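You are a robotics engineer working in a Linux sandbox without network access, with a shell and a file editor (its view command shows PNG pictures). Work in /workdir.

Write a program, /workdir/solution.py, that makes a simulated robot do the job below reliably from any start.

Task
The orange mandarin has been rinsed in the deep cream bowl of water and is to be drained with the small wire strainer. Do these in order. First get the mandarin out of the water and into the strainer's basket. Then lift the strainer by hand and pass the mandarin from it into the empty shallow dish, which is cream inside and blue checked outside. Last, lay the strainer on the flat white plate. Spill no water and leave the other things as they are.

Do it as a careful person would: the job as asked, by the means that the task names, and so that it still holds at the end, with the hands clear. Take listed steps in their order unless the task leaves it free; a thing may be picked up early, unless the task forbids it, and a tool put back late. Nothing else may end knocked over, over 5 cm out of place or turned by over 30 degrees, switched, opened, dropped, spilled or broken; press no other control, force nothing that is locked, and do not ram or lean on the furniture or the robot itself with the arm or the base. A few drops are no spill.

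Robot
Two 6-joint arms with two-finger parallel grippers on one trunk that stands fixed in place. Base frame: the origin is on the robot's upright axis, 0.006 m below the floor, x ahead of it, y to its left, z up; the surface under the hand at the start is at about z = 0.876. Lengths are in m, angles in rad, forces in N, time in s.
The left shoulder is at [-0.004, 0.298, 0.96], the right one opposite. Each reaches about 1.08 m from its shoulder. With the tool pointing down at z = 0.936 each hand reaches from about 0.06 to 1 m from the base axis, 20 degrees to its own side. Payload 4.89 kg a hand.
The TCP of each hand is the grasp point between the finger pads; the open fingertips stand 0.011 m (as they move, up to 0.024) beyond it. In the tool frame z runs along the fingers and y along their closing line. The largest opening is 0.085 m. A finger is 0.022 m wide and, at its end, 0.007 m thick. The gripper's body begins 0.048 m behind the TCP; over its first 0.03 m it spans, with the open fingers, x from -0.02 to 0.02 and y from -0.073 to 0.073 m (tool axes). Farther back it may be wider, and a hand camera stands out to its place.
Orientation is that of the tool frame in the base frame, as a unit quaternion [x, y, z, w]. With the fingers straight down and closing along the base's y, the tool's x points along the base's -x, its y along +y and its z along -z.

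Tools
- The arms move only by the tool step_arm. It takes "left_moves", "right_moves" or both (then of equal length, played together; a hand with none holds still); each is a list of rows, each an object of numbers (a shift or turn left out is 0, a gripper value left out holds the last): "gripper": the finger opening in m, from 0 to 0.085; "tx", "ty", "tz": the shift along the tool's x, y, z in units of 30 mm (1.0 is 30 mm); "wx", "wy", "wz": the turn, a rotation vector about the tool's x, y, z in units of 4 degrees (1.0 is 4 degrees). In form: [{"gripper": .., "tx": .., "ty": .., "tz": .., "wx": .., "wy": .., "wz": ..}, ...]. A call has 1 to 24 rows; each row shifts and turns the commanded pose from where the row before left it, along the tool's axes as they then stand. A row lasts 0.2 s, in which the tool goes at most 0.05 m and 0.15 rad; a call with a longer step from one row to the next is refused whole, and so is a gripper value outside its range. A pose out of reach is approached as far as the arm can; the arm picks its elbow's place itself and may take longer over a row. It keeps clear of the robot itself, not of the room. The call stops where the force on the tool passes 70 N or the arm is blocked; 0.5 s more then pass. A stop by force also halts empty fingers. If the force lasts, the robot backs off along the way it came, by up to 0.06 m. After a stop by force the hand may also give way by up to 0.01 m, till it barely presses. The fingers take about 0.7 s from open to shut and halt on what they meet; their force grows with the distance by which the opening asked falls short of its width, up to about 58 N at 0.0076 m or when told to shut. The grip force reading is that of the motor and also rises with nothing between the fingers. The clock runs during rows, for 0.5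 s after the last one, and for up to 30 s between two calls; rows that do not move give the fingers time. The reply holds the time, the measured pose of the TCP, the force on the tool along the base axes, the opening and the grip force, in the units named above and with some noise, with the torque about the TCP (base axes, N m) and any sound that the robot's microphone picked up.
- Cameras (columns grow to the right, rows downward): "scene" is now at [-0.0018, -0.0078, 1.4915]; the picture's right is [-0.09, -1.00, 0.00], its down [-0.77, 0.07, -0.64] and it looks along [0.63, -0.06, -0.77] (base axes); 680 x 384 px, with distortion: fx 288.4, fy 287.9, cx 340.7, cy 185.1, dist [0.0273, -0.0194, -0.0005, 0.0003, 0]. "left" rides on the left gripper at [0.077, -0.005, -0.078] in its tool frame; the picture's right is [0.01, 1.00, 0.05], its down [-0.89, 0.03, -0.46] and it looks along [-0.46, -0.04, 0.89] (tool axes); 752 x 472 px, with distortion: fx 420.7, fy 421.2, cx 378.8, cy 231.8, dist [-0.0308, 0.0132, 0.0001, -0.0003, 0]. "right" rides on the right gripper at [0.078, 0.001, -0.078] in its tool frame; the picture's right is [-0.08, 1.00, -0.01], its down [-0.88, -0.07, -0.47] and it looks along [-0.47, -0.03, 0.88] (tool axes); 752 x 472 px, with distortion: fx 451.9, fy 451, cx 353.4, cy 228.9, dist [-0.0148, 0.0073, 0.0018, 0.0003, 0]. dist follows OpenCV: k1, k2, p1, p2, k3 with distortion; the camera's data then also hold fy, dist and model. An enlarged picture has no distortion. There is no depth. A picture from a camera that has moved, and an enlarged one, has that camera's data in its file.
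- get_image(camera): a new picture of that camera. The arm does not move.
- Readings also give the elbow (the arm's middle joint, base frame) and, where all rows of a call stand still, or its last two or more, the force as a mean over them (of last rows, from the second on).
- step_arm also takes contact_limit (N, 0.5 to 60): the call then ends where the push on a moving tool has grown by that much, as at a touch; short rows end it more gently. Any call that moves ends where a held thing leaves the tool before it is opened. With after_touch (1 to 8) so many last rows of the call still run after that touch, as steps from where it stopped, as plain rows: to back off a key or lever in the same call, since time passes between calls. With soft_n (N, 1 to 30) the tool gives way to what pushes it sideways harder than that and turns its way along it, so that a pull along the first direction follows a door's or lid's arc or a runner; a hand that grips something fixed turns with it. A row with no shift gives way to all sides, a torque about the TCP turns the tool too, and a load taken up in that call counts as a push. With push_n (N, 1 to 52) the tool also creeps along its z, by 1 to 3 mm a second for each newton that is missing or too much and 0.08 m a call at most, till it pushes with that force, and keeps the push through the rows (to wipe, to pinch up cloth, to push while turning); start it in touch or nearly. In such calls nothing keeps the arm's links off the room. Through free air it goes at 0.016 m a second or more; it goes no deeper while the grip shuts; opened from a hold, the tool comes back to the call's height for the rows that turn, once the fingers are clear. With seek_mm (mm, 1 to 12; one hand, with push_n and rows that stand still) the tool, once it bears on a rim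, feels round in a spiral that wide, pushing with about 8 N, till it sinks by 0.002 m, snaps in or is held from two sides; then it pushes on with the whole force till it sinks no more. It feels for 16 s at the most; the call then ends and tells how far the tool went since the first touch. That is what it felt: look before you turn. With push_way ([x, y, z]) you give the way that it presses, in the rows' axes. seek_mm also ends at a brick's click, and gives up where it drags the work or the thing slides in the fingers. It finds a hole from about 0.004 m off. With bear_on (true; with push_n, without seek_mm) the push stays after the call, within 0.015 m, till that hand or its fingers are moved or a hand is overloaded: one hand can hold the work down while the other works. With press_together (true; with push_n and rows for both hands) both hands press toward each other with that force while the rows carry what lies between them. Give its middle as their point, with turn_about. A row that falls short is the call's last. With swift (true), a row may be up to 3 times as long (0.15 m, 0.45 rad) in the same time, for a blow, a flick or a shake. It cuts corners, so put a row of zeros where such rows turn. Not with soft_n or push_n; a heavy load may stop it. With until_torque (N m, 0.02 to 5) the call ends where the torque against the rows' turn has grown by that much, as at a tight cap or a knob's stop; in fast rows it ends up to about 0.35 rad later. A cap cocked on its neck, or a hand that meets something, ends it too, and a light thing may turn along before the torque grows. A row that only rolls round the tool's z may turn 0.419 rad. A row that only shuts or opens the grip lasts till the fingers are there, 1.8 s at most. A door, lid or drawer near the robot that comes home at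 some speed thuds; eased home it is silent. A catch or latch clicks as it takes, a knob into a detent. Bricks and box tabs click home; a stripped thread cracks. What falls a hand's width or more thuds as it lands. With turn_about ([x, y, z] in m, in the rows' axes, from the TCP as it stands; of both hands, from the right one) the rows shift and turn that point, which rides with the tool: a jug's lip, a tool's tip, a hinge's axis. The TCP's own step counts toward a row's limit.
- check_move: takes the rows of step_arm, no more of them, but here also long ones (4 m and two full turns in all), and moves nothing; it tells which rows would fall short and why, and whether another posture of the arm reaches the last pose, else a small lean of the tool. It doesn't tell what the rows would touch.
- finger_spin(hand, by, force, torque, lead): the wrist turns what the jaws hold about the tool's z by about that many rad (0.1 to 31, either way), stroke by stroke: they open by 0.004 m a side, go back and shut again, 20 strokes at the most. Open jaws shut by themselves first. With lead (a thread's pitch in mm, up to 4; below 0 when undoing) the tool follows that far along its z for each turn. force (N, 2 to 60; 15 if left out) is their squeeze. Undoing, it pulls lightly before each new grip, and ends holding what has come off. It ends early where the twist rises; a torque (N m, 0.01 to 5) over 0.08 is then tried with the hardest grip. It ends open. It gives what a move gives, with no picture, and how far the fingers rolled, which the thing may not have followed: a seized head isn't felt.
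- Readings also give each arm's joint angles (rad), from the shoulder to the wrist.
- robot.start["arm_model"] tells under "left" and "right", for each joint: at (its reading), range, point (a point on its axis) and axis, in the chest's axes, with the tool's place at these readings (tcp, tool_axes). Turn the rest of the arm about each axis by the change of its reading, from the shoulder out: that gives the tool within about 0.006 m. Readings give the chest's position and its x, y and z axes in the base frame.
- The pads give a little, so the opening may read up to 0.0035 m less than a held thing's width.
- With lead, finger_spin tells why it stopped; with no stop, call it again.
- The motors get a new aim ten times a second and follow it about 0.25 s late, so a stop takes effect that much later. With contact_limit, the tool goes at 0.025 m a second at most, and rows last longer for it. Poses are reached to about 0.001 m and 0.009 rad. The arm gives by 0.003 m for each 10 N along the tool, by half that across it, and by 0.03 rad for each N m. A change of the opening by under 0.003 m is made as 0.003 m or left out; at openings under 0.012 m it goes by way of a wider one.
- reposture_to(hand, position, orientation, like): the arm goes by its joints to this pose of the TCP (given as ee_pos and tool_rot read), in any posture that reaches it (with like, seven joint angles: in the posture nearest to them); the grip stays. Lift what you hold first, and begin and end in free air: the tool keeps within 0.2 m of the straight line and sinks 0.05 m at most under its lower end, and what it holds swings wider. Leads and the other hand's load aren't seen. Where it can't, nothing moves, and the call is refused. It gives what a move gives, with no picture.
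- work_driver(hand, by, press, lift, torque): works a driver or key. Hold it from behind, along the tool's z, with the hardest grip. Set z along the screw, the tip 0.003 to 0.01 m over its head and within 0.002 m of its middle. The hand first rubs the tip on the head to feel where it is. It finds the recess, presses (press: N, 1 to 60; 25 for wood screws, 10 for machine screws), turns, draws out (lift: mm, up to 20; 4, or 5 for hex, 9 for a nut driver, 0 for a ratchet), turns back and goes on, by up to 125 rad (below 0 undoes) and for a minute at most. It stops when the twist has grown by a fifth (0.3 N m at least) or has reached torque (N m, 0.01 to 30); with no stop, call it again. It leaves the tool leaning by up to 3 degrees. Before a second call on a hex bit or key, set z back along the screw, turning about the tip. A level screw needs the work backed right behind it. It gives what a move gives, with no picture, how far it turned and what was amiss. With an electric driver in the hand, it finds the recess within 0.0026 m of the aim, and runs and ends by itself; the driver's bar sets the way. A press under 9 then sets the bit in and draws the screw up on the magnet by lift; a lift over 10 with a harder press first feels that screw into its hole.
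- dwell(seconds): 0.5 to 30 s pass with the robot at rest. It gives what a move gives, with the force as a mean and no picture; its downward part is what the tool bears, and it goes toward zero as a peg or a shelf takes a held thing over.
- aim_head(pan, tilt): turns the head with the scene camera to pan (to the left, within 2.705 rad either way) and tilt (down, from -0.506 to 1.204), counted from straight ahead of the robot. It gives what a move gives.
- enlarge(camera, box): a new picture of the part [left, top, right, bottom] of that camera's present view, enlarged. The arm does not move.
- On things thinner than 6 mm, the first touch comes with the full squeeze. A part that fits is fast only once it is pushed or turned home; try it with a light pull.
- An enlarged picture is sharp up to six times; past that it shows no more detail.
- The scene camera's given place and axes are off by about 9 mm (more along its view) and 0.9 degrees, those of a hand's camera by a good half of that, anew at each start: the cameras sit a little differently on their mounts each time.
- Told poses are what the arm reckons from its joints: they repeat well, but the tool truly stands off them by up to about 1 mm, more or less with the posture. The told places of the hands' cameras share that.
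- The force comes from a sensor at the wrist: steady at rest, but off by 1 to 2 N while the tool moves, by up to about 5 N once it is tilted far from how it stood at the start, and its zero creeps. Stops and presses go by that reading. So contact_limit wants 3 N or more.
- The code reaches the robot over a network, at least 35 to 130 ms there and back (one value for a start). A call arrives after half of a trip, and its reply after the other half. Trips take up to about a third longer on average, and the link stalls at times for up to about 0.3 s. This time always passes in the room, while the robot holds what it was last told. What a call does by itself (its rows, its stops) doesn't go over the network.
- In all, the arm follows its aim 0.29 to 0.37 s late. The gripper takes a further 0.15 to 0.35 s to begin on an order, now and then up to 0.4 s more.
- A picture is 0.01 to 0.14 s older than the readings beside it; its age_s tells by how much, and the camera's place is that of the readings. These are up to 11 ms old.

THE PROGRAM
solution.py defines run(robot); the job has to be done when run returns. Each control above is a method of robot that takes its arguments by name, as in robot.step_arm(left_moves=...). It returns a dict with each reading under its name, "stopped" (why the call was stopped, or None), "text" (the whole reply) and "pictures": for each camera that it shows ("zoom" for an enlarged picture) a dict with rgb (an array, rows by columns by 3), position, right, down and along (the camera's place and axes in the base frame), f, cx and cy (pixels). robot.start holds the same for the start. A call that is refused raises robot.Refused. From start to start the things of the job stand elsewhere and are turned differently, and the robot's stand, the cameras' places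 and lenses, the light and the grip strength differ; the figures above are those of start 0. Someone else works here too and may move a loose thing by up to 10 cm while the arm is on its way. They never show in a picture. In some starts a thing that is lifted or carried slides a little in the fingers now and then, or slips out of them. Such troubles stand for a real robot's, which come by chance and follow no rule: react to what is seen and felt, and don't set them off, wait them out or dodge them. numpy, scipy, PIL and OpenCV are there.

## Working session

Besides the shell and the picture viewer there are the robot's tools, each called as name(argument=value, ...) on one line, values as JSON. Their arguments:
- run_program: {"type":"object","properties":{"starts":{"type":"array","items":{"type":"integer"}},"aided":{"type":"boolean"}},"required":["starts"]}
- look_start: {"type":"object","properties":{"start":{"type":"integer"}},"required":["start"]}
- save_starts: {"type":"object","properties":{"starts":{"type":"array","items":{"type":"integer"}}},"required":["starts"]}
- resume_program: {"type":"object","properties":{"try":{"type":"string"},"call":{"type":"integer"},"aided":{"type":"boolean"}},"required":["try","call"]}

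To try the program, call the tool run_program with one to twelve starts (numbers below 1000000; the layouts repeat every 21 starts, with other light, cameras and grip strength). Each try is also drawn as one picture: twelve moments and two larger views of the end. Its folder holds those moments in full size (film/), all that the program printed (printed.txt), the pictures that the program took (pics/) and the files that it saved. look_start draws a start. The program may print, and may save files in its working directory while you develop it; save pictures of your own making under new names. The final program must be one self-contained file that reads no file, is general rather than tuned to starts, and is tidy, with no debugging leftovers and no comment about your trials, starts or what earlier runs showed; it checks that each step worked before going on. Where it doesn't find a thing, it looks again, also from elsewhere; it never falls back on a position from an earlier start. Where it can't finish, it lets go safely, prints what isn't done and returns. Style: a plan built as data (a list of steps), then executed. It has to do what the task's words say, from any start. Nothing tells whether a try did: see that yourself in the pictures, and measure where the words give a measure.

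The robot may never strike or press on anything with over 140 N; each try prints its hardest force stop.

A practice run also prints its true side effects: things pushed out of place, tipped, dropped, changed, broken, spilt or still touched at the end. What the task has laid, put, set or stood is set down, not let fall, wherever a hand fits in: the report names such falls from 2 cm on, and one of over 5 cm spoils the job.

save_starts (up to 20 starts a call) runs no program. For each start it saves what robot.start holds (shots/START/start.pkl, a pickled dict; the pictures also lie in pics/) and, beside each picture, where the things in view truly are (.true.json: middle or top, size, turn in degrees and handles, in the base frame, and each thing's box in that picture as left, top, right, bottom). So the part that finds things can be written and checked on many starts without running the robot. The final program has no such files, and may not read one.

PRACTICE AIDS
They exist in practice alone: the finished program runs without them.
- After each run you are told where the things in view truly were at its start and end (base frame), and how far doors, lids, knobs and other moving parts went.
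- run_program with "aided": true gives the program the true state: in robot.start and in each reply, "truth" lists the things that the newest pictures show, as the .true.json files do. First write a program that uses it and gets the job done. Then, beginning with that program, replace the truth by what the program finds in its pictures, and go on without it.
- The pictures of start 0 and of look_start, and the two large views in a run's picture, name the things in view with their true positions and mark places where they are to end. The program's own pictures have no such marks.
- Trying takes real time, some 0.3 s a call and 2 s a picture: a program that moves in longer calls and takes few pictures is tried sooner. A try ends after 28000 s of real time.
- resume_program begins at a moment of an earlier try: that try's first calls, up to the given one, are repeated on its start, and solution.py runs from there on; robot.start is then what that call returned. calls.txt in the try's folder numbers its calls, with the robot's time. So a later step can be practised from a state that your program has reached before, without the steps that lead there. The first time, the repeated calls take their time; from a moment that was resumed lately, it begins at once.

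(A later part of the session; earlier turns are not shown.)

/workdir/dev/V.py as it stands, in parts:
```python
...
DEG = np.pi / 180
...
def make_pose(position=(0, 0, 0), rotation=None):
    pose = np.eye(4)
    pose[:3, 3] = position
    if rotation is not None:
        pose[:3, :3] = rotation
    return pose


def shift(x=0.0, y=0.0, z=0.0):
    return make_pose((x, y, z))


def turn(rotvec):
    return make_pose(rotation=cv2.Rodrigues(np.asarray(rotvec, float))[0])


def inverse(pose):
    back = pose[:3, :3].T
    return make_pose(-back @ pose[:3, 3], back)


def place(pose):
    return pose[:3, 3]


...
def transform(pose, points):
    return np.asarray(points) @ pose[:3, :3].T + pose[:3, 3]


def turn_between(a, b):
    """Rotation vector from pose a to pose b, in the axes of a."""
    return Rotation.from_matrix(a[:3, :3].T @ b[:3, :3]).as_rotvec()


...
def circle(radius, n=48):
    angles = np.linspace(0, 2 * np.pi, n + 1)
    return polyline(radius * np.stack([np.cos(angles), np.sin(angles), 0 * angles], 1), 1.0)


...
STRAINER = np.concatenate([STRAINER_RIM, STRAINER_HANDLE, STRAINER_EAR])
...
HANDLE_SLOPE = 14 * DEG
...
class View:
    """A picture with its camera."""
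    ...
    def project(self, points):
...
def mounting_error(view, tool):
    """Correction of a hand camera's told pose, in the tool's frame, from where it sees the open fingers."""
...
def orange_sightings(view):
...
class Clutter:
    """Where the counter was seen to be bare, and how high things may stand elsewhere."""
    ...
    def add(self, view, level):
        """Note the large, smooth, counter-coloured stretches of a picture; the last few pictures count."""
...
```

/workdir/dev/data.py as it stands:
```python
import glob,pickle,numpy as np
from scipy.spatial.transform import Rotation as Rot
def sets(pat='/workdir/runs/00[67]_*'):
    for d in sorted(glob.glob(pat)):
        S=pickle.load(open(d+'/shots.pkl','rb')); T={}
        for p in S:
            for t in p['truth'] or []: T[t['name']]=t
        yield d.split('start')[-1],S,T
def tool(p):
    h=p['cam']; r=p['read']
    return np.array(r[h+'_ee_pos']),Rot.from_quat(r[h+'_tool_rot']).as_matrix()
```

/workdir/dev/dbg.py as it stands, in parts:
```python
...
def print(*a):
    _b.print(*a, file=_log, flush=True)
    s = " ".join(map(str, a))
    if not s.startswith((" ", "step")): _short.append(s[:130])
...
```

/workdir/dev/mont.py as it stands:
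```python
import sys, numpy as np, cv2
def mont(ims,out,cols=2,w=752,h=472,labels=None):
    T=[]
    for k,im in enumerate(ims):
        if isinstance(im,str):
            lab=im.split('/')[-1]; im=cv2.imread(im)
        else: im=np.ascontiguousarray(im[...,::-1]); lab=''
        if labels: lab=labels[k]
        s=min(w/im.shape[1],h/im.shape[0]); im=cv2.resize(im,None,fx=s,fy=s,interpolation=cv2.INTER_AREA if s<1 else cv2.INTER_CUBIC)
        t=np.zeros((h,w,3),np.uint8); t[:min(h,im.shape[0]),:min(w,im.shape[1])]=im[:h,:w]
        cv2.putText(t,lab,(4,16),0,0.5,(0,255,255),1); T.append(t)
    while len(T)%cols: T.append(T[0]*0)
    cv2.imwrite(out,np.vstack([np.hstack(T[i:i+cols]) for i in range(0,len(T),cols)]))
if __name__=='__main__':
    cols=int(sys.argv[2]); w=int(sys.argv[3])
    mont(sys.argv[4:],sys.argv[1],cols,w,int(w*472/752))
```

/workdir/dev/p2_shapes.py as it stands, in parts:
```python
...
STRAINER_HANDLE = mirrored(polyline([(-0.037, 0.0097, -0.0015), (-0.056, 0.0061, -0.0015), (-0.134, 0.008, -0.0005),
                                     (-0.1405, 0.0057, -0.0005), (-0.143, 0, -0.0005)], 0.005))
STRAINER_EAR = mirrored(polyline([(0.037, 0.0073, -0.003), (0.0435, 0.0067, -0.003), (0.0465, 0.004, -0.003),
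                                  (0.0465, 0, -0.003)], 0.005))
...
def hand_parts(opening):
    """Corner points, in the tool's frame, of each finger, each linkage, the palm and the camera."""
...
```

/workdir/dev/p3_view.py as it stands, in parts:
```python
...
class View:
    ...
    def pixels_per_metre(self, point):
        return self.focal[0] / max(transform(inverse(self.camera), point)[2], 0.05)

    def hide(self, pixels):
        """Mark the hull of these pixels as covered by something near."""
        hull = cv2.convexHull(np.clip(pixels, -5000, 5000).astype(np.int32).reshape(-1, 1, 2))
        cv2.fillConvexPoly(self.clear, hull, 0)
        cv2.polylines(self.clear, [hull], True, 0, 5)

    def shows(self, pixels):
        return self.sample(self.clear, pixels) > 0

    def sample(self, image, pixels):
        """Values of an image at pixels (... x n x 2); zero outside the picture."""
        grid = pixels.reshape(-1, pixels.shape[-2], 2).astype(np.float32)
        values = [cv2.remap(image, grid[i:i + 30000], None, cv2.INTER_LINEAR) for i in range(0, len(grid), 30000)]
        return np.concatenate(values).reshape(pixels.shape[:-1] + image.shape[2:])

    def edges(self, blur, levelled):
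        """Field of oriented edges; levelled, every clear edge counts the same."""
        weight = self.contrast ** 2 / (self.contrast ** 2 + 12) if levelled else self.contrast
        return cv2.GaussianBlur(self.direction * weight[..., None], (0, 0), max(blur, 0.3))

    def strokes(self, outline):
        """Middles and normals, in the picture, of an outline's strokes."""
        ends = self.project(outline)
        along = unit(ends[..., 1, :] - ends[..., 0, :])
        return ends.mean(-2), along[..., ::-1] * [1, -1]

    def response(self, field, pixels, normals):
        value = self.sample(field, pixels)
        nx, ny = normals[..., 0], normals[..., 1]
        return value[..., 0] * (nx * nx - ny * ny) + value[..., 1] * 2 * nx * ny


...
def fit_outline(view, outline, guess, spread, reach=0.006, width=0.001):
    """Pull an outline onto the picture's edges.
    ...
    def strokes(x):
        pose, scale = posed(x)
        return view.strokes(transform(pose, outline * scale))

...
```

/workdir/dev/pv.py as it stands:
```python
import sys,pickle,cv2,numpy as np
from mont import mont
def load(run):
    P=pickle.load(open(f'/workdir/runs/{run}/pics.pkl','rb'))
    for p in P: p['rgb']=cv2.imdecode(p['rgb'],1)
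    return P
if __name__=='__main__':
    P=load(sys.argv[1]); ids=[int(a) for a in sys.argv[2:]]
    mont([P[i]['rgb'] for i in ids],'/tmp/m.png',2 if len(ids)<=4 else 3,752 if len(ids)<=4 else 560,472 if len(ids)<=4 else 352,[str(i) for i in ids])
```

View /tmp/m.png

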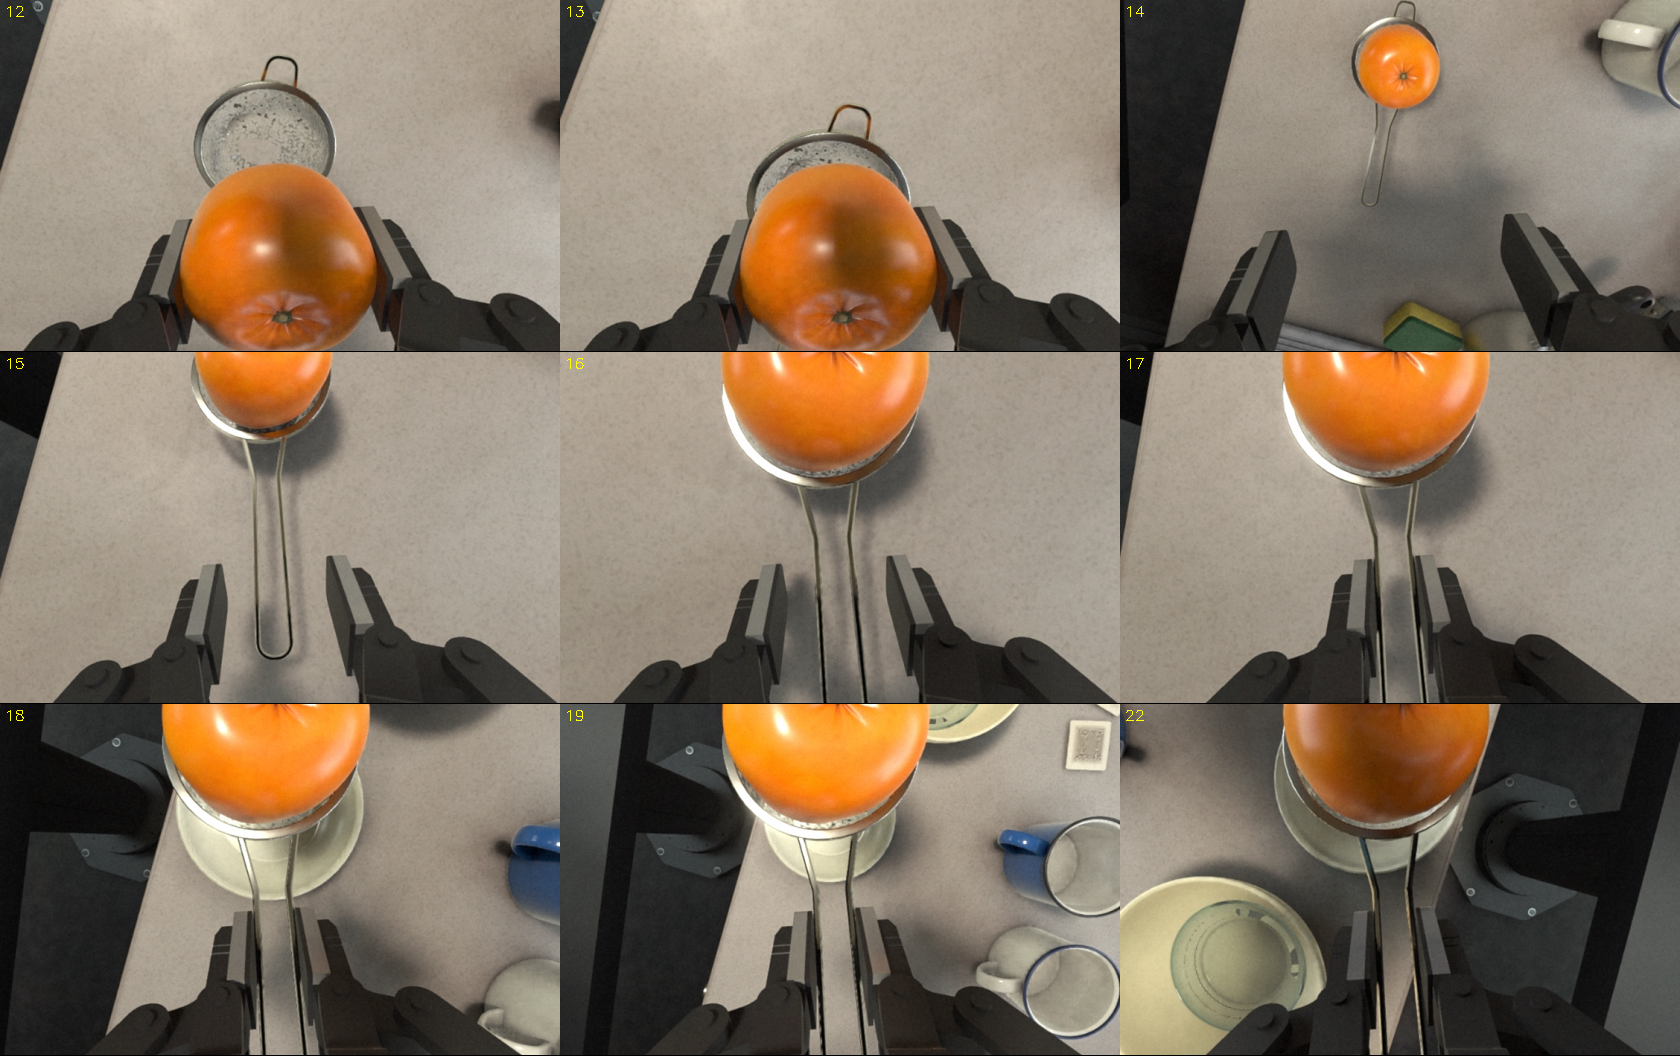

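```bash
cd /workdir/dev; cat f2.py | head -30; cat > g1.py <<'E'
from V import *
from pv import load
from mont import mont
def toolof(p,side=None):
    side=side or p['cam']; r=p['read']
    return make_pose(r[side+'_ee_pos'],Rotation.from_quat(r[side+'_tool_rot']).as_matrix())
def corr(p):
    v=View(p); T=toolof(p); e,s=mounting_error(v,T); m=e@inverse(T)@v.camera
    return inverse(v.camera)@T@m
def tstr(t,sign=1):
    return shift(*t['centre'])@turn(t['yaw']*DEG*Z)@turn((sign*t['tilt']*DEG-HANDLE_SLOPE)*Y)@shift(0.0475,0,0.0035)
def draw(im,v,pts,col):
    for q in v.project(pts).reshape(-1,2):
        if abs(q).max()<3000: cv2.circle(im,(int(round(q[0])),int(round(q[1]))),1,col,-1)
if __name__=='__main__':
    P=load('008_start0'); C=corr(P[3]); ims=[]
    for i in (12,14,15,16):
        v=View(P[i],C); im=P[i]['rgb'].copy(); draw(im,v,transform(tstr(P[i]['T']['strainer']),STRAINER),(0,255,0)); ims.append(im)
    mont(ims,'/tmp/m.png',2,940,590)
E
python3 g1.py
```

```text
from data import *; from V import *; import time
np.set_printoptions(precision=1,suppress=True,linewidth=200)
def tstr(T):
    s=T['tea strainer']; c=s['centre']
    return shift(c[0],c[1],s['foot_top_z'][0])@turn(s['yaw']*DEG*Z)@shift(0.0455)@STRAINER_LYING
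if __name__=='__main__':
  A=[];E=[]
  for n,S,T in sets():
    for h in ('left','right'):
        P=[p for p in S if p['cam']==h]; r=[]
        for p in P:
            t=make_pose(*tool(p)); c,s=mounting_error(View(p),t); r.append([*place(c)*1e3,*turn_between(np.eye(4),c)/DEG,s*10])
        r=np.array(r); m=np.median(r,0); A.append(m)
        c=shift(*m[:3]/1e3)@turn(m[3:6]*DEG); o=[]
        for p in P:
            if p['tag']=='strainer':
                t=make_pose(*tool(p)); v=View(p,t@c@inverse(t)); g=tstr(T)
                f=fit_outline(v,STRAINER,g,(0.01, 0.01, 0.002, 0.08, 0.04, 0.1, 0.02))
                e=[*(turn(-heading(g)*Z)[:3,:3]@(place(f.pose)-place(g)))*1e3,*turn_between(g,f.pose)/DEG,f.support*10]; E.append(e); o.append(np.array(e))
        print(n,h[0],m,np.abs(r-m).max(0)[[0,1,2,6]],o[0])
  print(np.mean(A,0),np.std(A,0)); print(np.mean(E,0),np.std(E,0))
```

View /tmp/m.png

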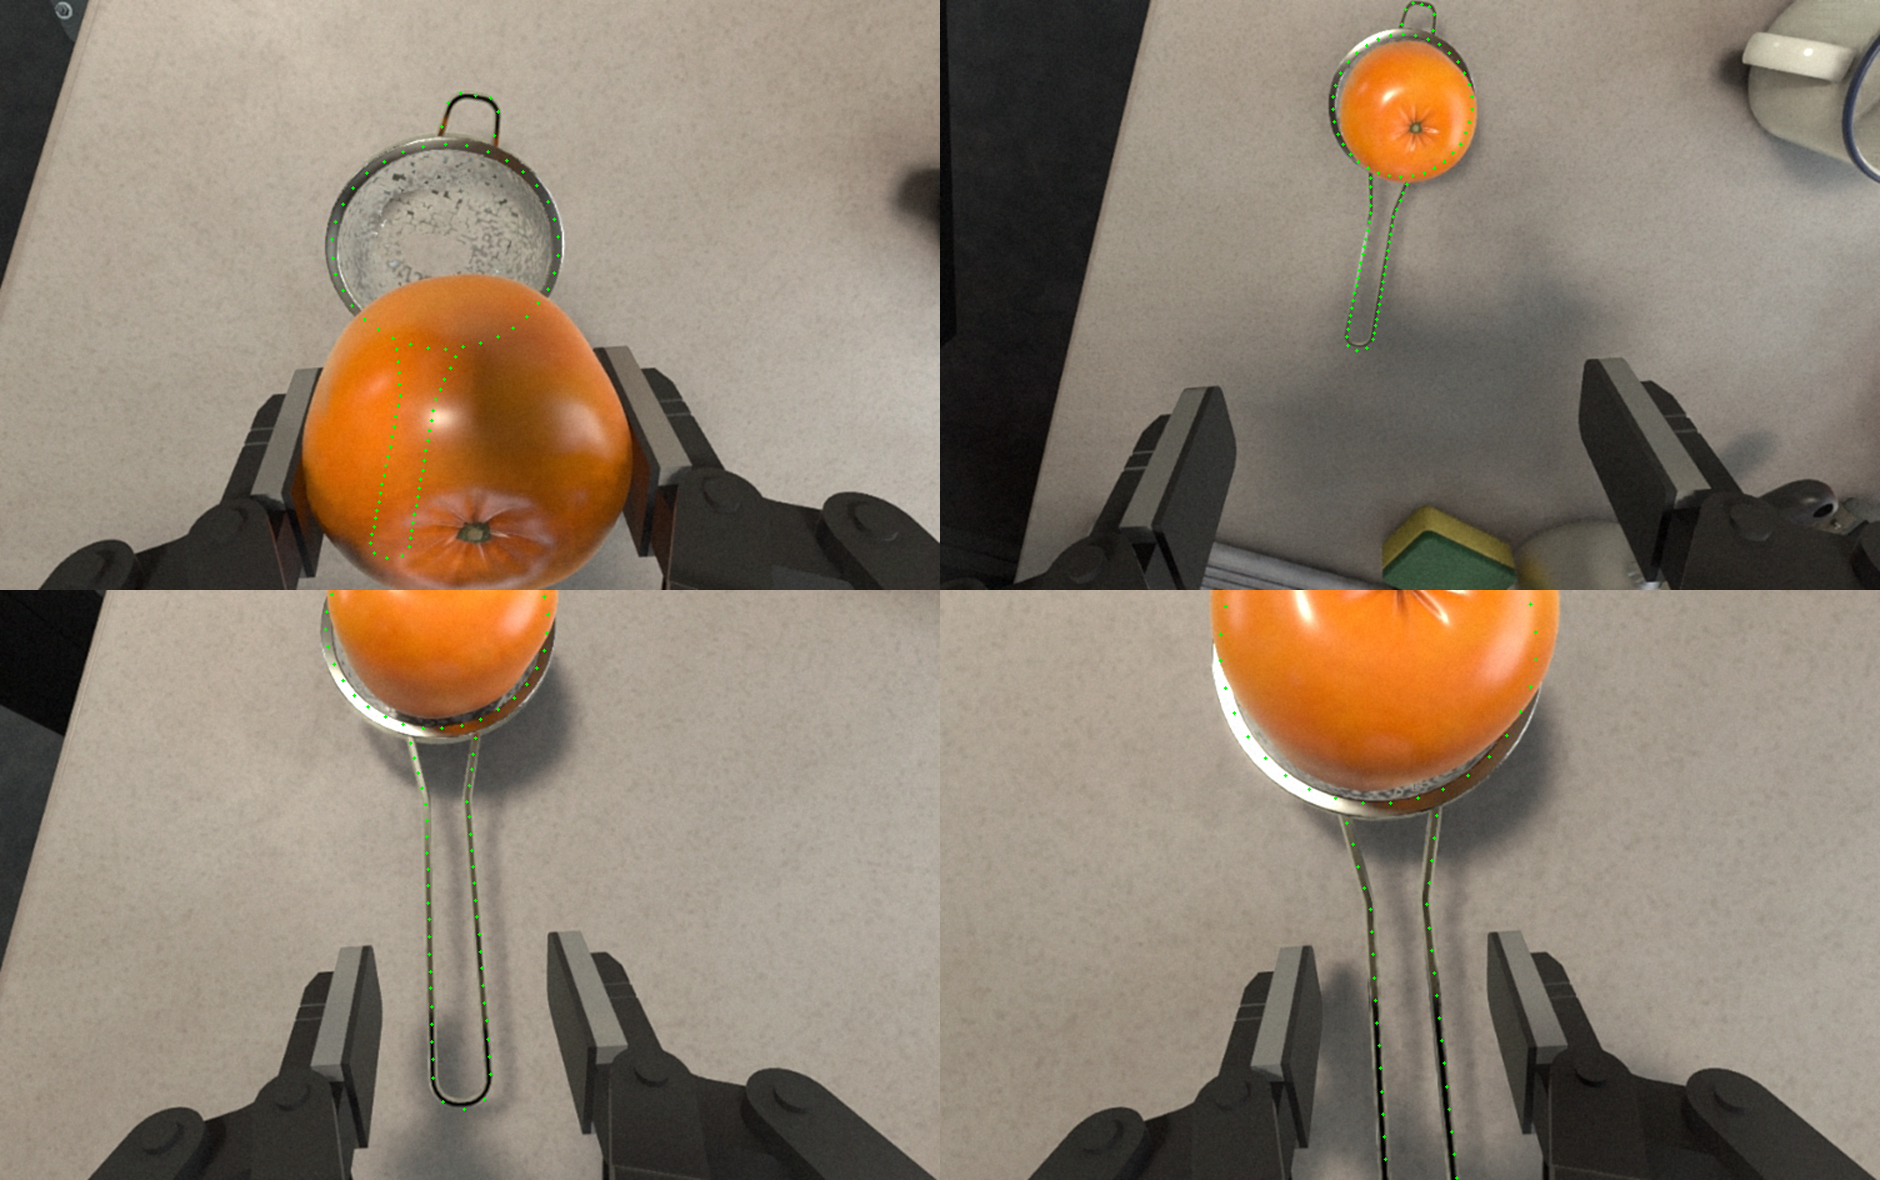

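```bash
cd /workdir/dev; cat > g2.py <<'E'
from g1 import *
np.set_printoptions(precision=1,suppress=True,linewidth=200)
P=load('008_start0'); C=corr(P[3])
# radial edge profile of rim at true pose
for i in (8,12,13,14,15,16,17,18,22):
    v=View(P[i],C); S=tstr(P[i]['T']['strainer'])
    for s in orange_sightings(v): v.hide(s.hull)
    z=v.pixels_per_metre(place(S)); F=v.edges(0.0003*z,False); o=[]
    for r in np.arange(.030,.0385,.0005):
        m,n=v.strokes(transform(S,circle(r,90))); sh=v.shows(m); o.append((v.response(F,m,n)*sh).sum()/max(sh.sum(),1))
    print(i,int(z),np.array(o))
print(np.arange(30,38.5,.5))
for name,O in (('mid',STRAINER),('outer',np.concatenate([circle(.0357,36)-.001*Z,STRAINER_HANDLE,STRAINER_EAR])),('both',np.concatenate([circle(.0357,36)-.001*Z,circle(.0322,24),STRAINER_HANDLE,STRAINER_EAR]))):
  print(name)
  for i in (8,12,13,14,15,16,17,18,22):
    v=View(P[i],C); S=tstr(P[i]['T']['strainer'])
    for s in orange_sightings(v): v.hide(s.hull)
    for part in hand_parts(P[i]['read']['right_grip_width'])[:4]: v.hide(v.project(transform(toolof(P[i]),part)))
    out=[]
    for dp in (0,-7,-14):
        f=fit_outline(v,O,S@turn(dp*DEG*Y),(0.01, 0.01, 0.002, 0.08, 0.15, 0.1, 0.005))
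        out.append(np.array([*place(inverse(S)@f.pose)*1e3,*turn_between(S,f.pose)/DEG,f.support*10]))
    print(i,*out)
E
python3 g2.py
cat > g3.py <<'E'
from g1 import *
ims=[]
for run,ids,lv in (('008_start0',(4,8,9),.876),('008_start11',(4,10,11),.863)):
    P=load(run); c=Clutter()
    for i in ids:
        v=View(P[i]); c.add(v,lv)
        top=v.sample(v.rgb,v.project(c.cells+lv*Z)).astype(np.uint8); top[c.sheets[-1],1]=255
        ims.append(top[::-1,::-1])
mont(ims,'/tmp/m.png',3,620,370)
E
python3 g3.py
```

```text
8 1547 [ 2.3  3.5  4.7  6.1  8.5 10.5 11.9 12.3 11.5 10.3  9.   8.2  7.   4.9  3.   1.5  0.7]
12 2678 [ 0.4  0.5  1.3  5.9 13.4 13.2  5.8  3.3  4.5  8.5 12.  12.8  9.4  3.3  0.2 -0.6 -0.7]
13 3090 [ 1.1  1.   1.1  4.6 14.4 18.7  9.2  3.9  5.9  9.3 11.3 13.  10.6  3.6  0.8 -0.1 -0.9]
14 1654 [ 0.   5.1  3.8  4.4  7.4 11.8 12.5  9.9  6.4  6.3  8.9 12.5 13.3  8.7  3.4  0.4 -0.5]
15 2647 [ 5.9  4.   3.5  3.1  3.5  8.4 13.2 10.6  5.2  2.8  4.7  9.1 12.3 10.   5.7  3.6  3.2]
16 3769 [ 2.9  4.   4.2  3.   3.3  7.8 11.9  8.3  3.2  1.6  2.7  6.8  9.9  8.2  3.8  1.5  0.4]
17 3769 [ 3.8  5.6  5.5  3.2  3.   6.5 11.9  8.8  3.1  1.7  3.1  6.1  8.7  7.1  3.7  1.2  0.1]
18 3780 [1.2 2.1 5.2 5.8 3.7 2.1 3.9 5.8 5.3 3.7 1.8 3.3 5.6 5.3 4.  2.6 1.4]
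22 3764 [0.  4.9 5.  3.2 2.6 3.6 7.3 8.6 4.2 2.6 3.2 4.3 4.3 5.1 5.4 4.6 2.8]
[30.  30.5 31.  31.5 32.  32.5 33.  33.5 34.  34.5 35.  35.5 36.  36.5 37.  37.5 38. ]
mid
8 [ 1.   0.5 -0.4 -0.3  0.5 -0.7  9.8] [-0.1  0.  -1.  -1.3 -3.2  0.5  9.3] [-0.1  0.  -1.  -1.1 -3.2  0.5  9.5]
12 [-0.1 -1.3  0.3  1.2 -2.   1.6  9. ] [-0.1 -1.2  0.4  0.6 -2.5  1.6  9.3] [ 0.  -1.2  0.6  0.7 -3.3  1.6  9.3]
13 [-0.3 -1.2 -0.4 -2.6 -1.6  1.6  9.2] [-0.2 -1.2 -0.8 -1.8 -2.7  1.6  9.2] [ 0.  -1.2 -1.3 -1.4 -4.5  1.8  9.2]
14 [ 0.2 -0.3 -2.1  4.3 -0.7 -0.4  8.8] [ 0.2 -0.3 -1.7  6.7 -0.8 -0.4  8.9] [ 0.2 -0.2 -1.9  0.1 -6.4  0.   8.5]
15 [ 0.2 -1.   0.7 -5.  -1.  -0.7  9.3] [ 0.1 -1.   0.9 -4.6 -1.2 -0.8  9.3] [ 0.1 -1.   1.  -4.5 -1.3 -0.8  9.3]
16 [ 0.7  0.3 -1.4 -8.8 -0.3 -0.3 10. ] [ 0.7  0.2 -1.1 -8.3 -0.7 -0.3 10. ] [ 0.7  0.3 -1.  -8.6 -0.9 -0.3 10. ]
17 [ 0.8  0.2 -1.3 -4.5 -1.2 -0.5  9.8] [ 0.7  0.2 -1.1 -4.2 -1.4 -0.4  9.8] [ 0.7  0.2 -0.8 -4.4 -1.6 -0.4  9.8]
18 [-0.3  0.4  0.1  2.2 -1.7  0.4  8.9] [-0.  -0.2 -1.2  0.2 -1.3 -0.   9.1] [-0.1 -0.2 -1.1  0.5 -1.6 -0.1  9.1]
22 [ 0.7 -0.8 -1.1 -2.5 -4.3 -1.   9.8] [ 0.7 -0.8 -0.8 -2.8 -4.6 -1.   9.8] [ 0.6 -0.8 -0.6 -2.6 -4.7 -1.   9.8]
outer
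8 [-0.4 -1.9 -5.   4.   2.2 -1.8  9. ] [-0.4 -2.1 -5.3  4.1  2.4 -1.9  9.1] [-0.4 -2.  -5.3  3.7  2.4 -1.8  9.1]
12 [-0.6  0.2 -0.8  0.9 -0.1 -1.   9.7] [-0.6  0.2 -0.7  1.1 -0.3 -1.   9.7] [-0.6  0.2 -0.7  1.1 -0.6 -0.9  9.7]
13 [-0.8  0.3 -0.6  1.8  0.7 -1.3  8.3] [-0.7  0.2 -0.7  2.4 -0.5 -1.   8.8] [ -0.5   0.6  -1.9   0.8 -13.5   0.5   8.1]
14 [ 0.7 -0.1 -1.2  4.9 -0.6 -0.3  9.4] [ 0.6 -0.1 -0.9  3.4 -1.1 -0.3  9.3] [ 0.5  0.  -0.7  2.7 -3.3 -0.1  9.1]
15 [-0.6 -0.3 -0.3  1.2 -1.6 -0.3  9.5] [-0.6 -0.3 -0.3  1.3 -1.6 -0.3  9.4] [-0.5 -0.3 -0.4  1.3 -1.6 -0.3  9.5]
16 [-0.6  0.1 -0.5  0.6 -1.9 -0.2  9.8] [-0.6  0.1 -0.4  0.7 -2.  -0.2  9.8] [-0.6  0.1 -0.4  0.4 -2.3 -0.2  9.8]
17 [-0.5  0.1 -0.8  0.4 -1.7 -0.4  9.8] [-0.6  0.1 -0.6  0.2 -2.2 -0.4  9.8] [-0.6  0.2 -0.6 -0.2 -2.4 -0.3  9.8]
18 [ 1.4  0.5  0.6 -1.9 -1.2  0.3  8.9] [ 1.3  0.5  0.8 -2.4 -1.4  0.3  8.9] [ 1.3  0.4  1.1 -2.  -2.   0.3  8.9]
22 [-1.3 -0.4  0.5 -0.4 -5.  -0.7  9.4] [-1.3 -0.4  0.5 -0.6 -5.2 -0.7  9.4] [-1.3 -0.3  0.5 -0.6 -5.8 -0.6  9.4]
both
8 [-0.2 -0.1 -0.9  3.5  0.2 -0.7  7.3] [ 0.5 -0.5 -1.6 -5.1 -6.6  1.2  7.2] [ 0.6 -1.9 -2.4  0.9 -2.7 -0.5  6.5]
12 [-0.6  0.4 -0.8 -1.2  3.9 -1.7  8.6] [-0.6  0.4 -0.9 -1.2  3.9 -1.6  8.6] [-0.6  0.4 -0.8 -0.6  2.6 -1.4  8.5]
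13 [-0.8  0.2 -0.3  0.8  2.4 -1.2  8.3] [-0.6  0.3 -1.3  2.3 -0.9 -1.2  8. ] [ -0.3   0.6  -2.2   2.  -13.5   0.4   6.7]
14 [ 0.5  0.  -1.4  2.2 -0.5 -0.3  9.4] [ 0.5  0.  -1.   1.8 -0.9 -0.3  9.4] [ 0.5  0.2 -0.4 -0.1 -3.7 -0.   8.9]
15 [-0.6 -0.2 -1.  -0.8 -1.3 -0.3  9.6] [-0.7 -0.2 -0.9 -0.9 -1.4 -0.3  9.4] [-0.7 -0.2 -0.8 -0.8 -1.3 -0.3  9.6]
16 [-0.8  0.2 -0.8 -0.4 -1.7 -0.2  9.8] [-0.8  0.2 -0.8 -0.2 -1.9 -0.2  9.8] [-0.8  0.2 -0.6 -0.5 -2.1 -0.2  9.8]
17 [-0.8  0.3 -1.3 -0.2 -2.1 -0.3  9.6] [-0.8  0.2 -1.3  0.2 -2.2 -0.3  9.6] [-0.8  0.2 -1.1  0.1 -2.6 -0.3  9.7]
18 [ 0.9  0.9  0.2 -4.4 -0.4  0.5  8.7] [ 1.4  0.4  1.2 -0.4 -2.   0.3  8.8] [ 1.5  0.1  0.5 -2.7 -1.9  0.1  8.6]
22 [-1.3 -0.6  0.4  0.8 -5.1 -0.7  9.5] [-1.3 -0.5  0.2  0.6 -5.  -0.7  9.5] [-1.3 -0.5  0.3  0.5 -5.6 -0.7  9.5]
```

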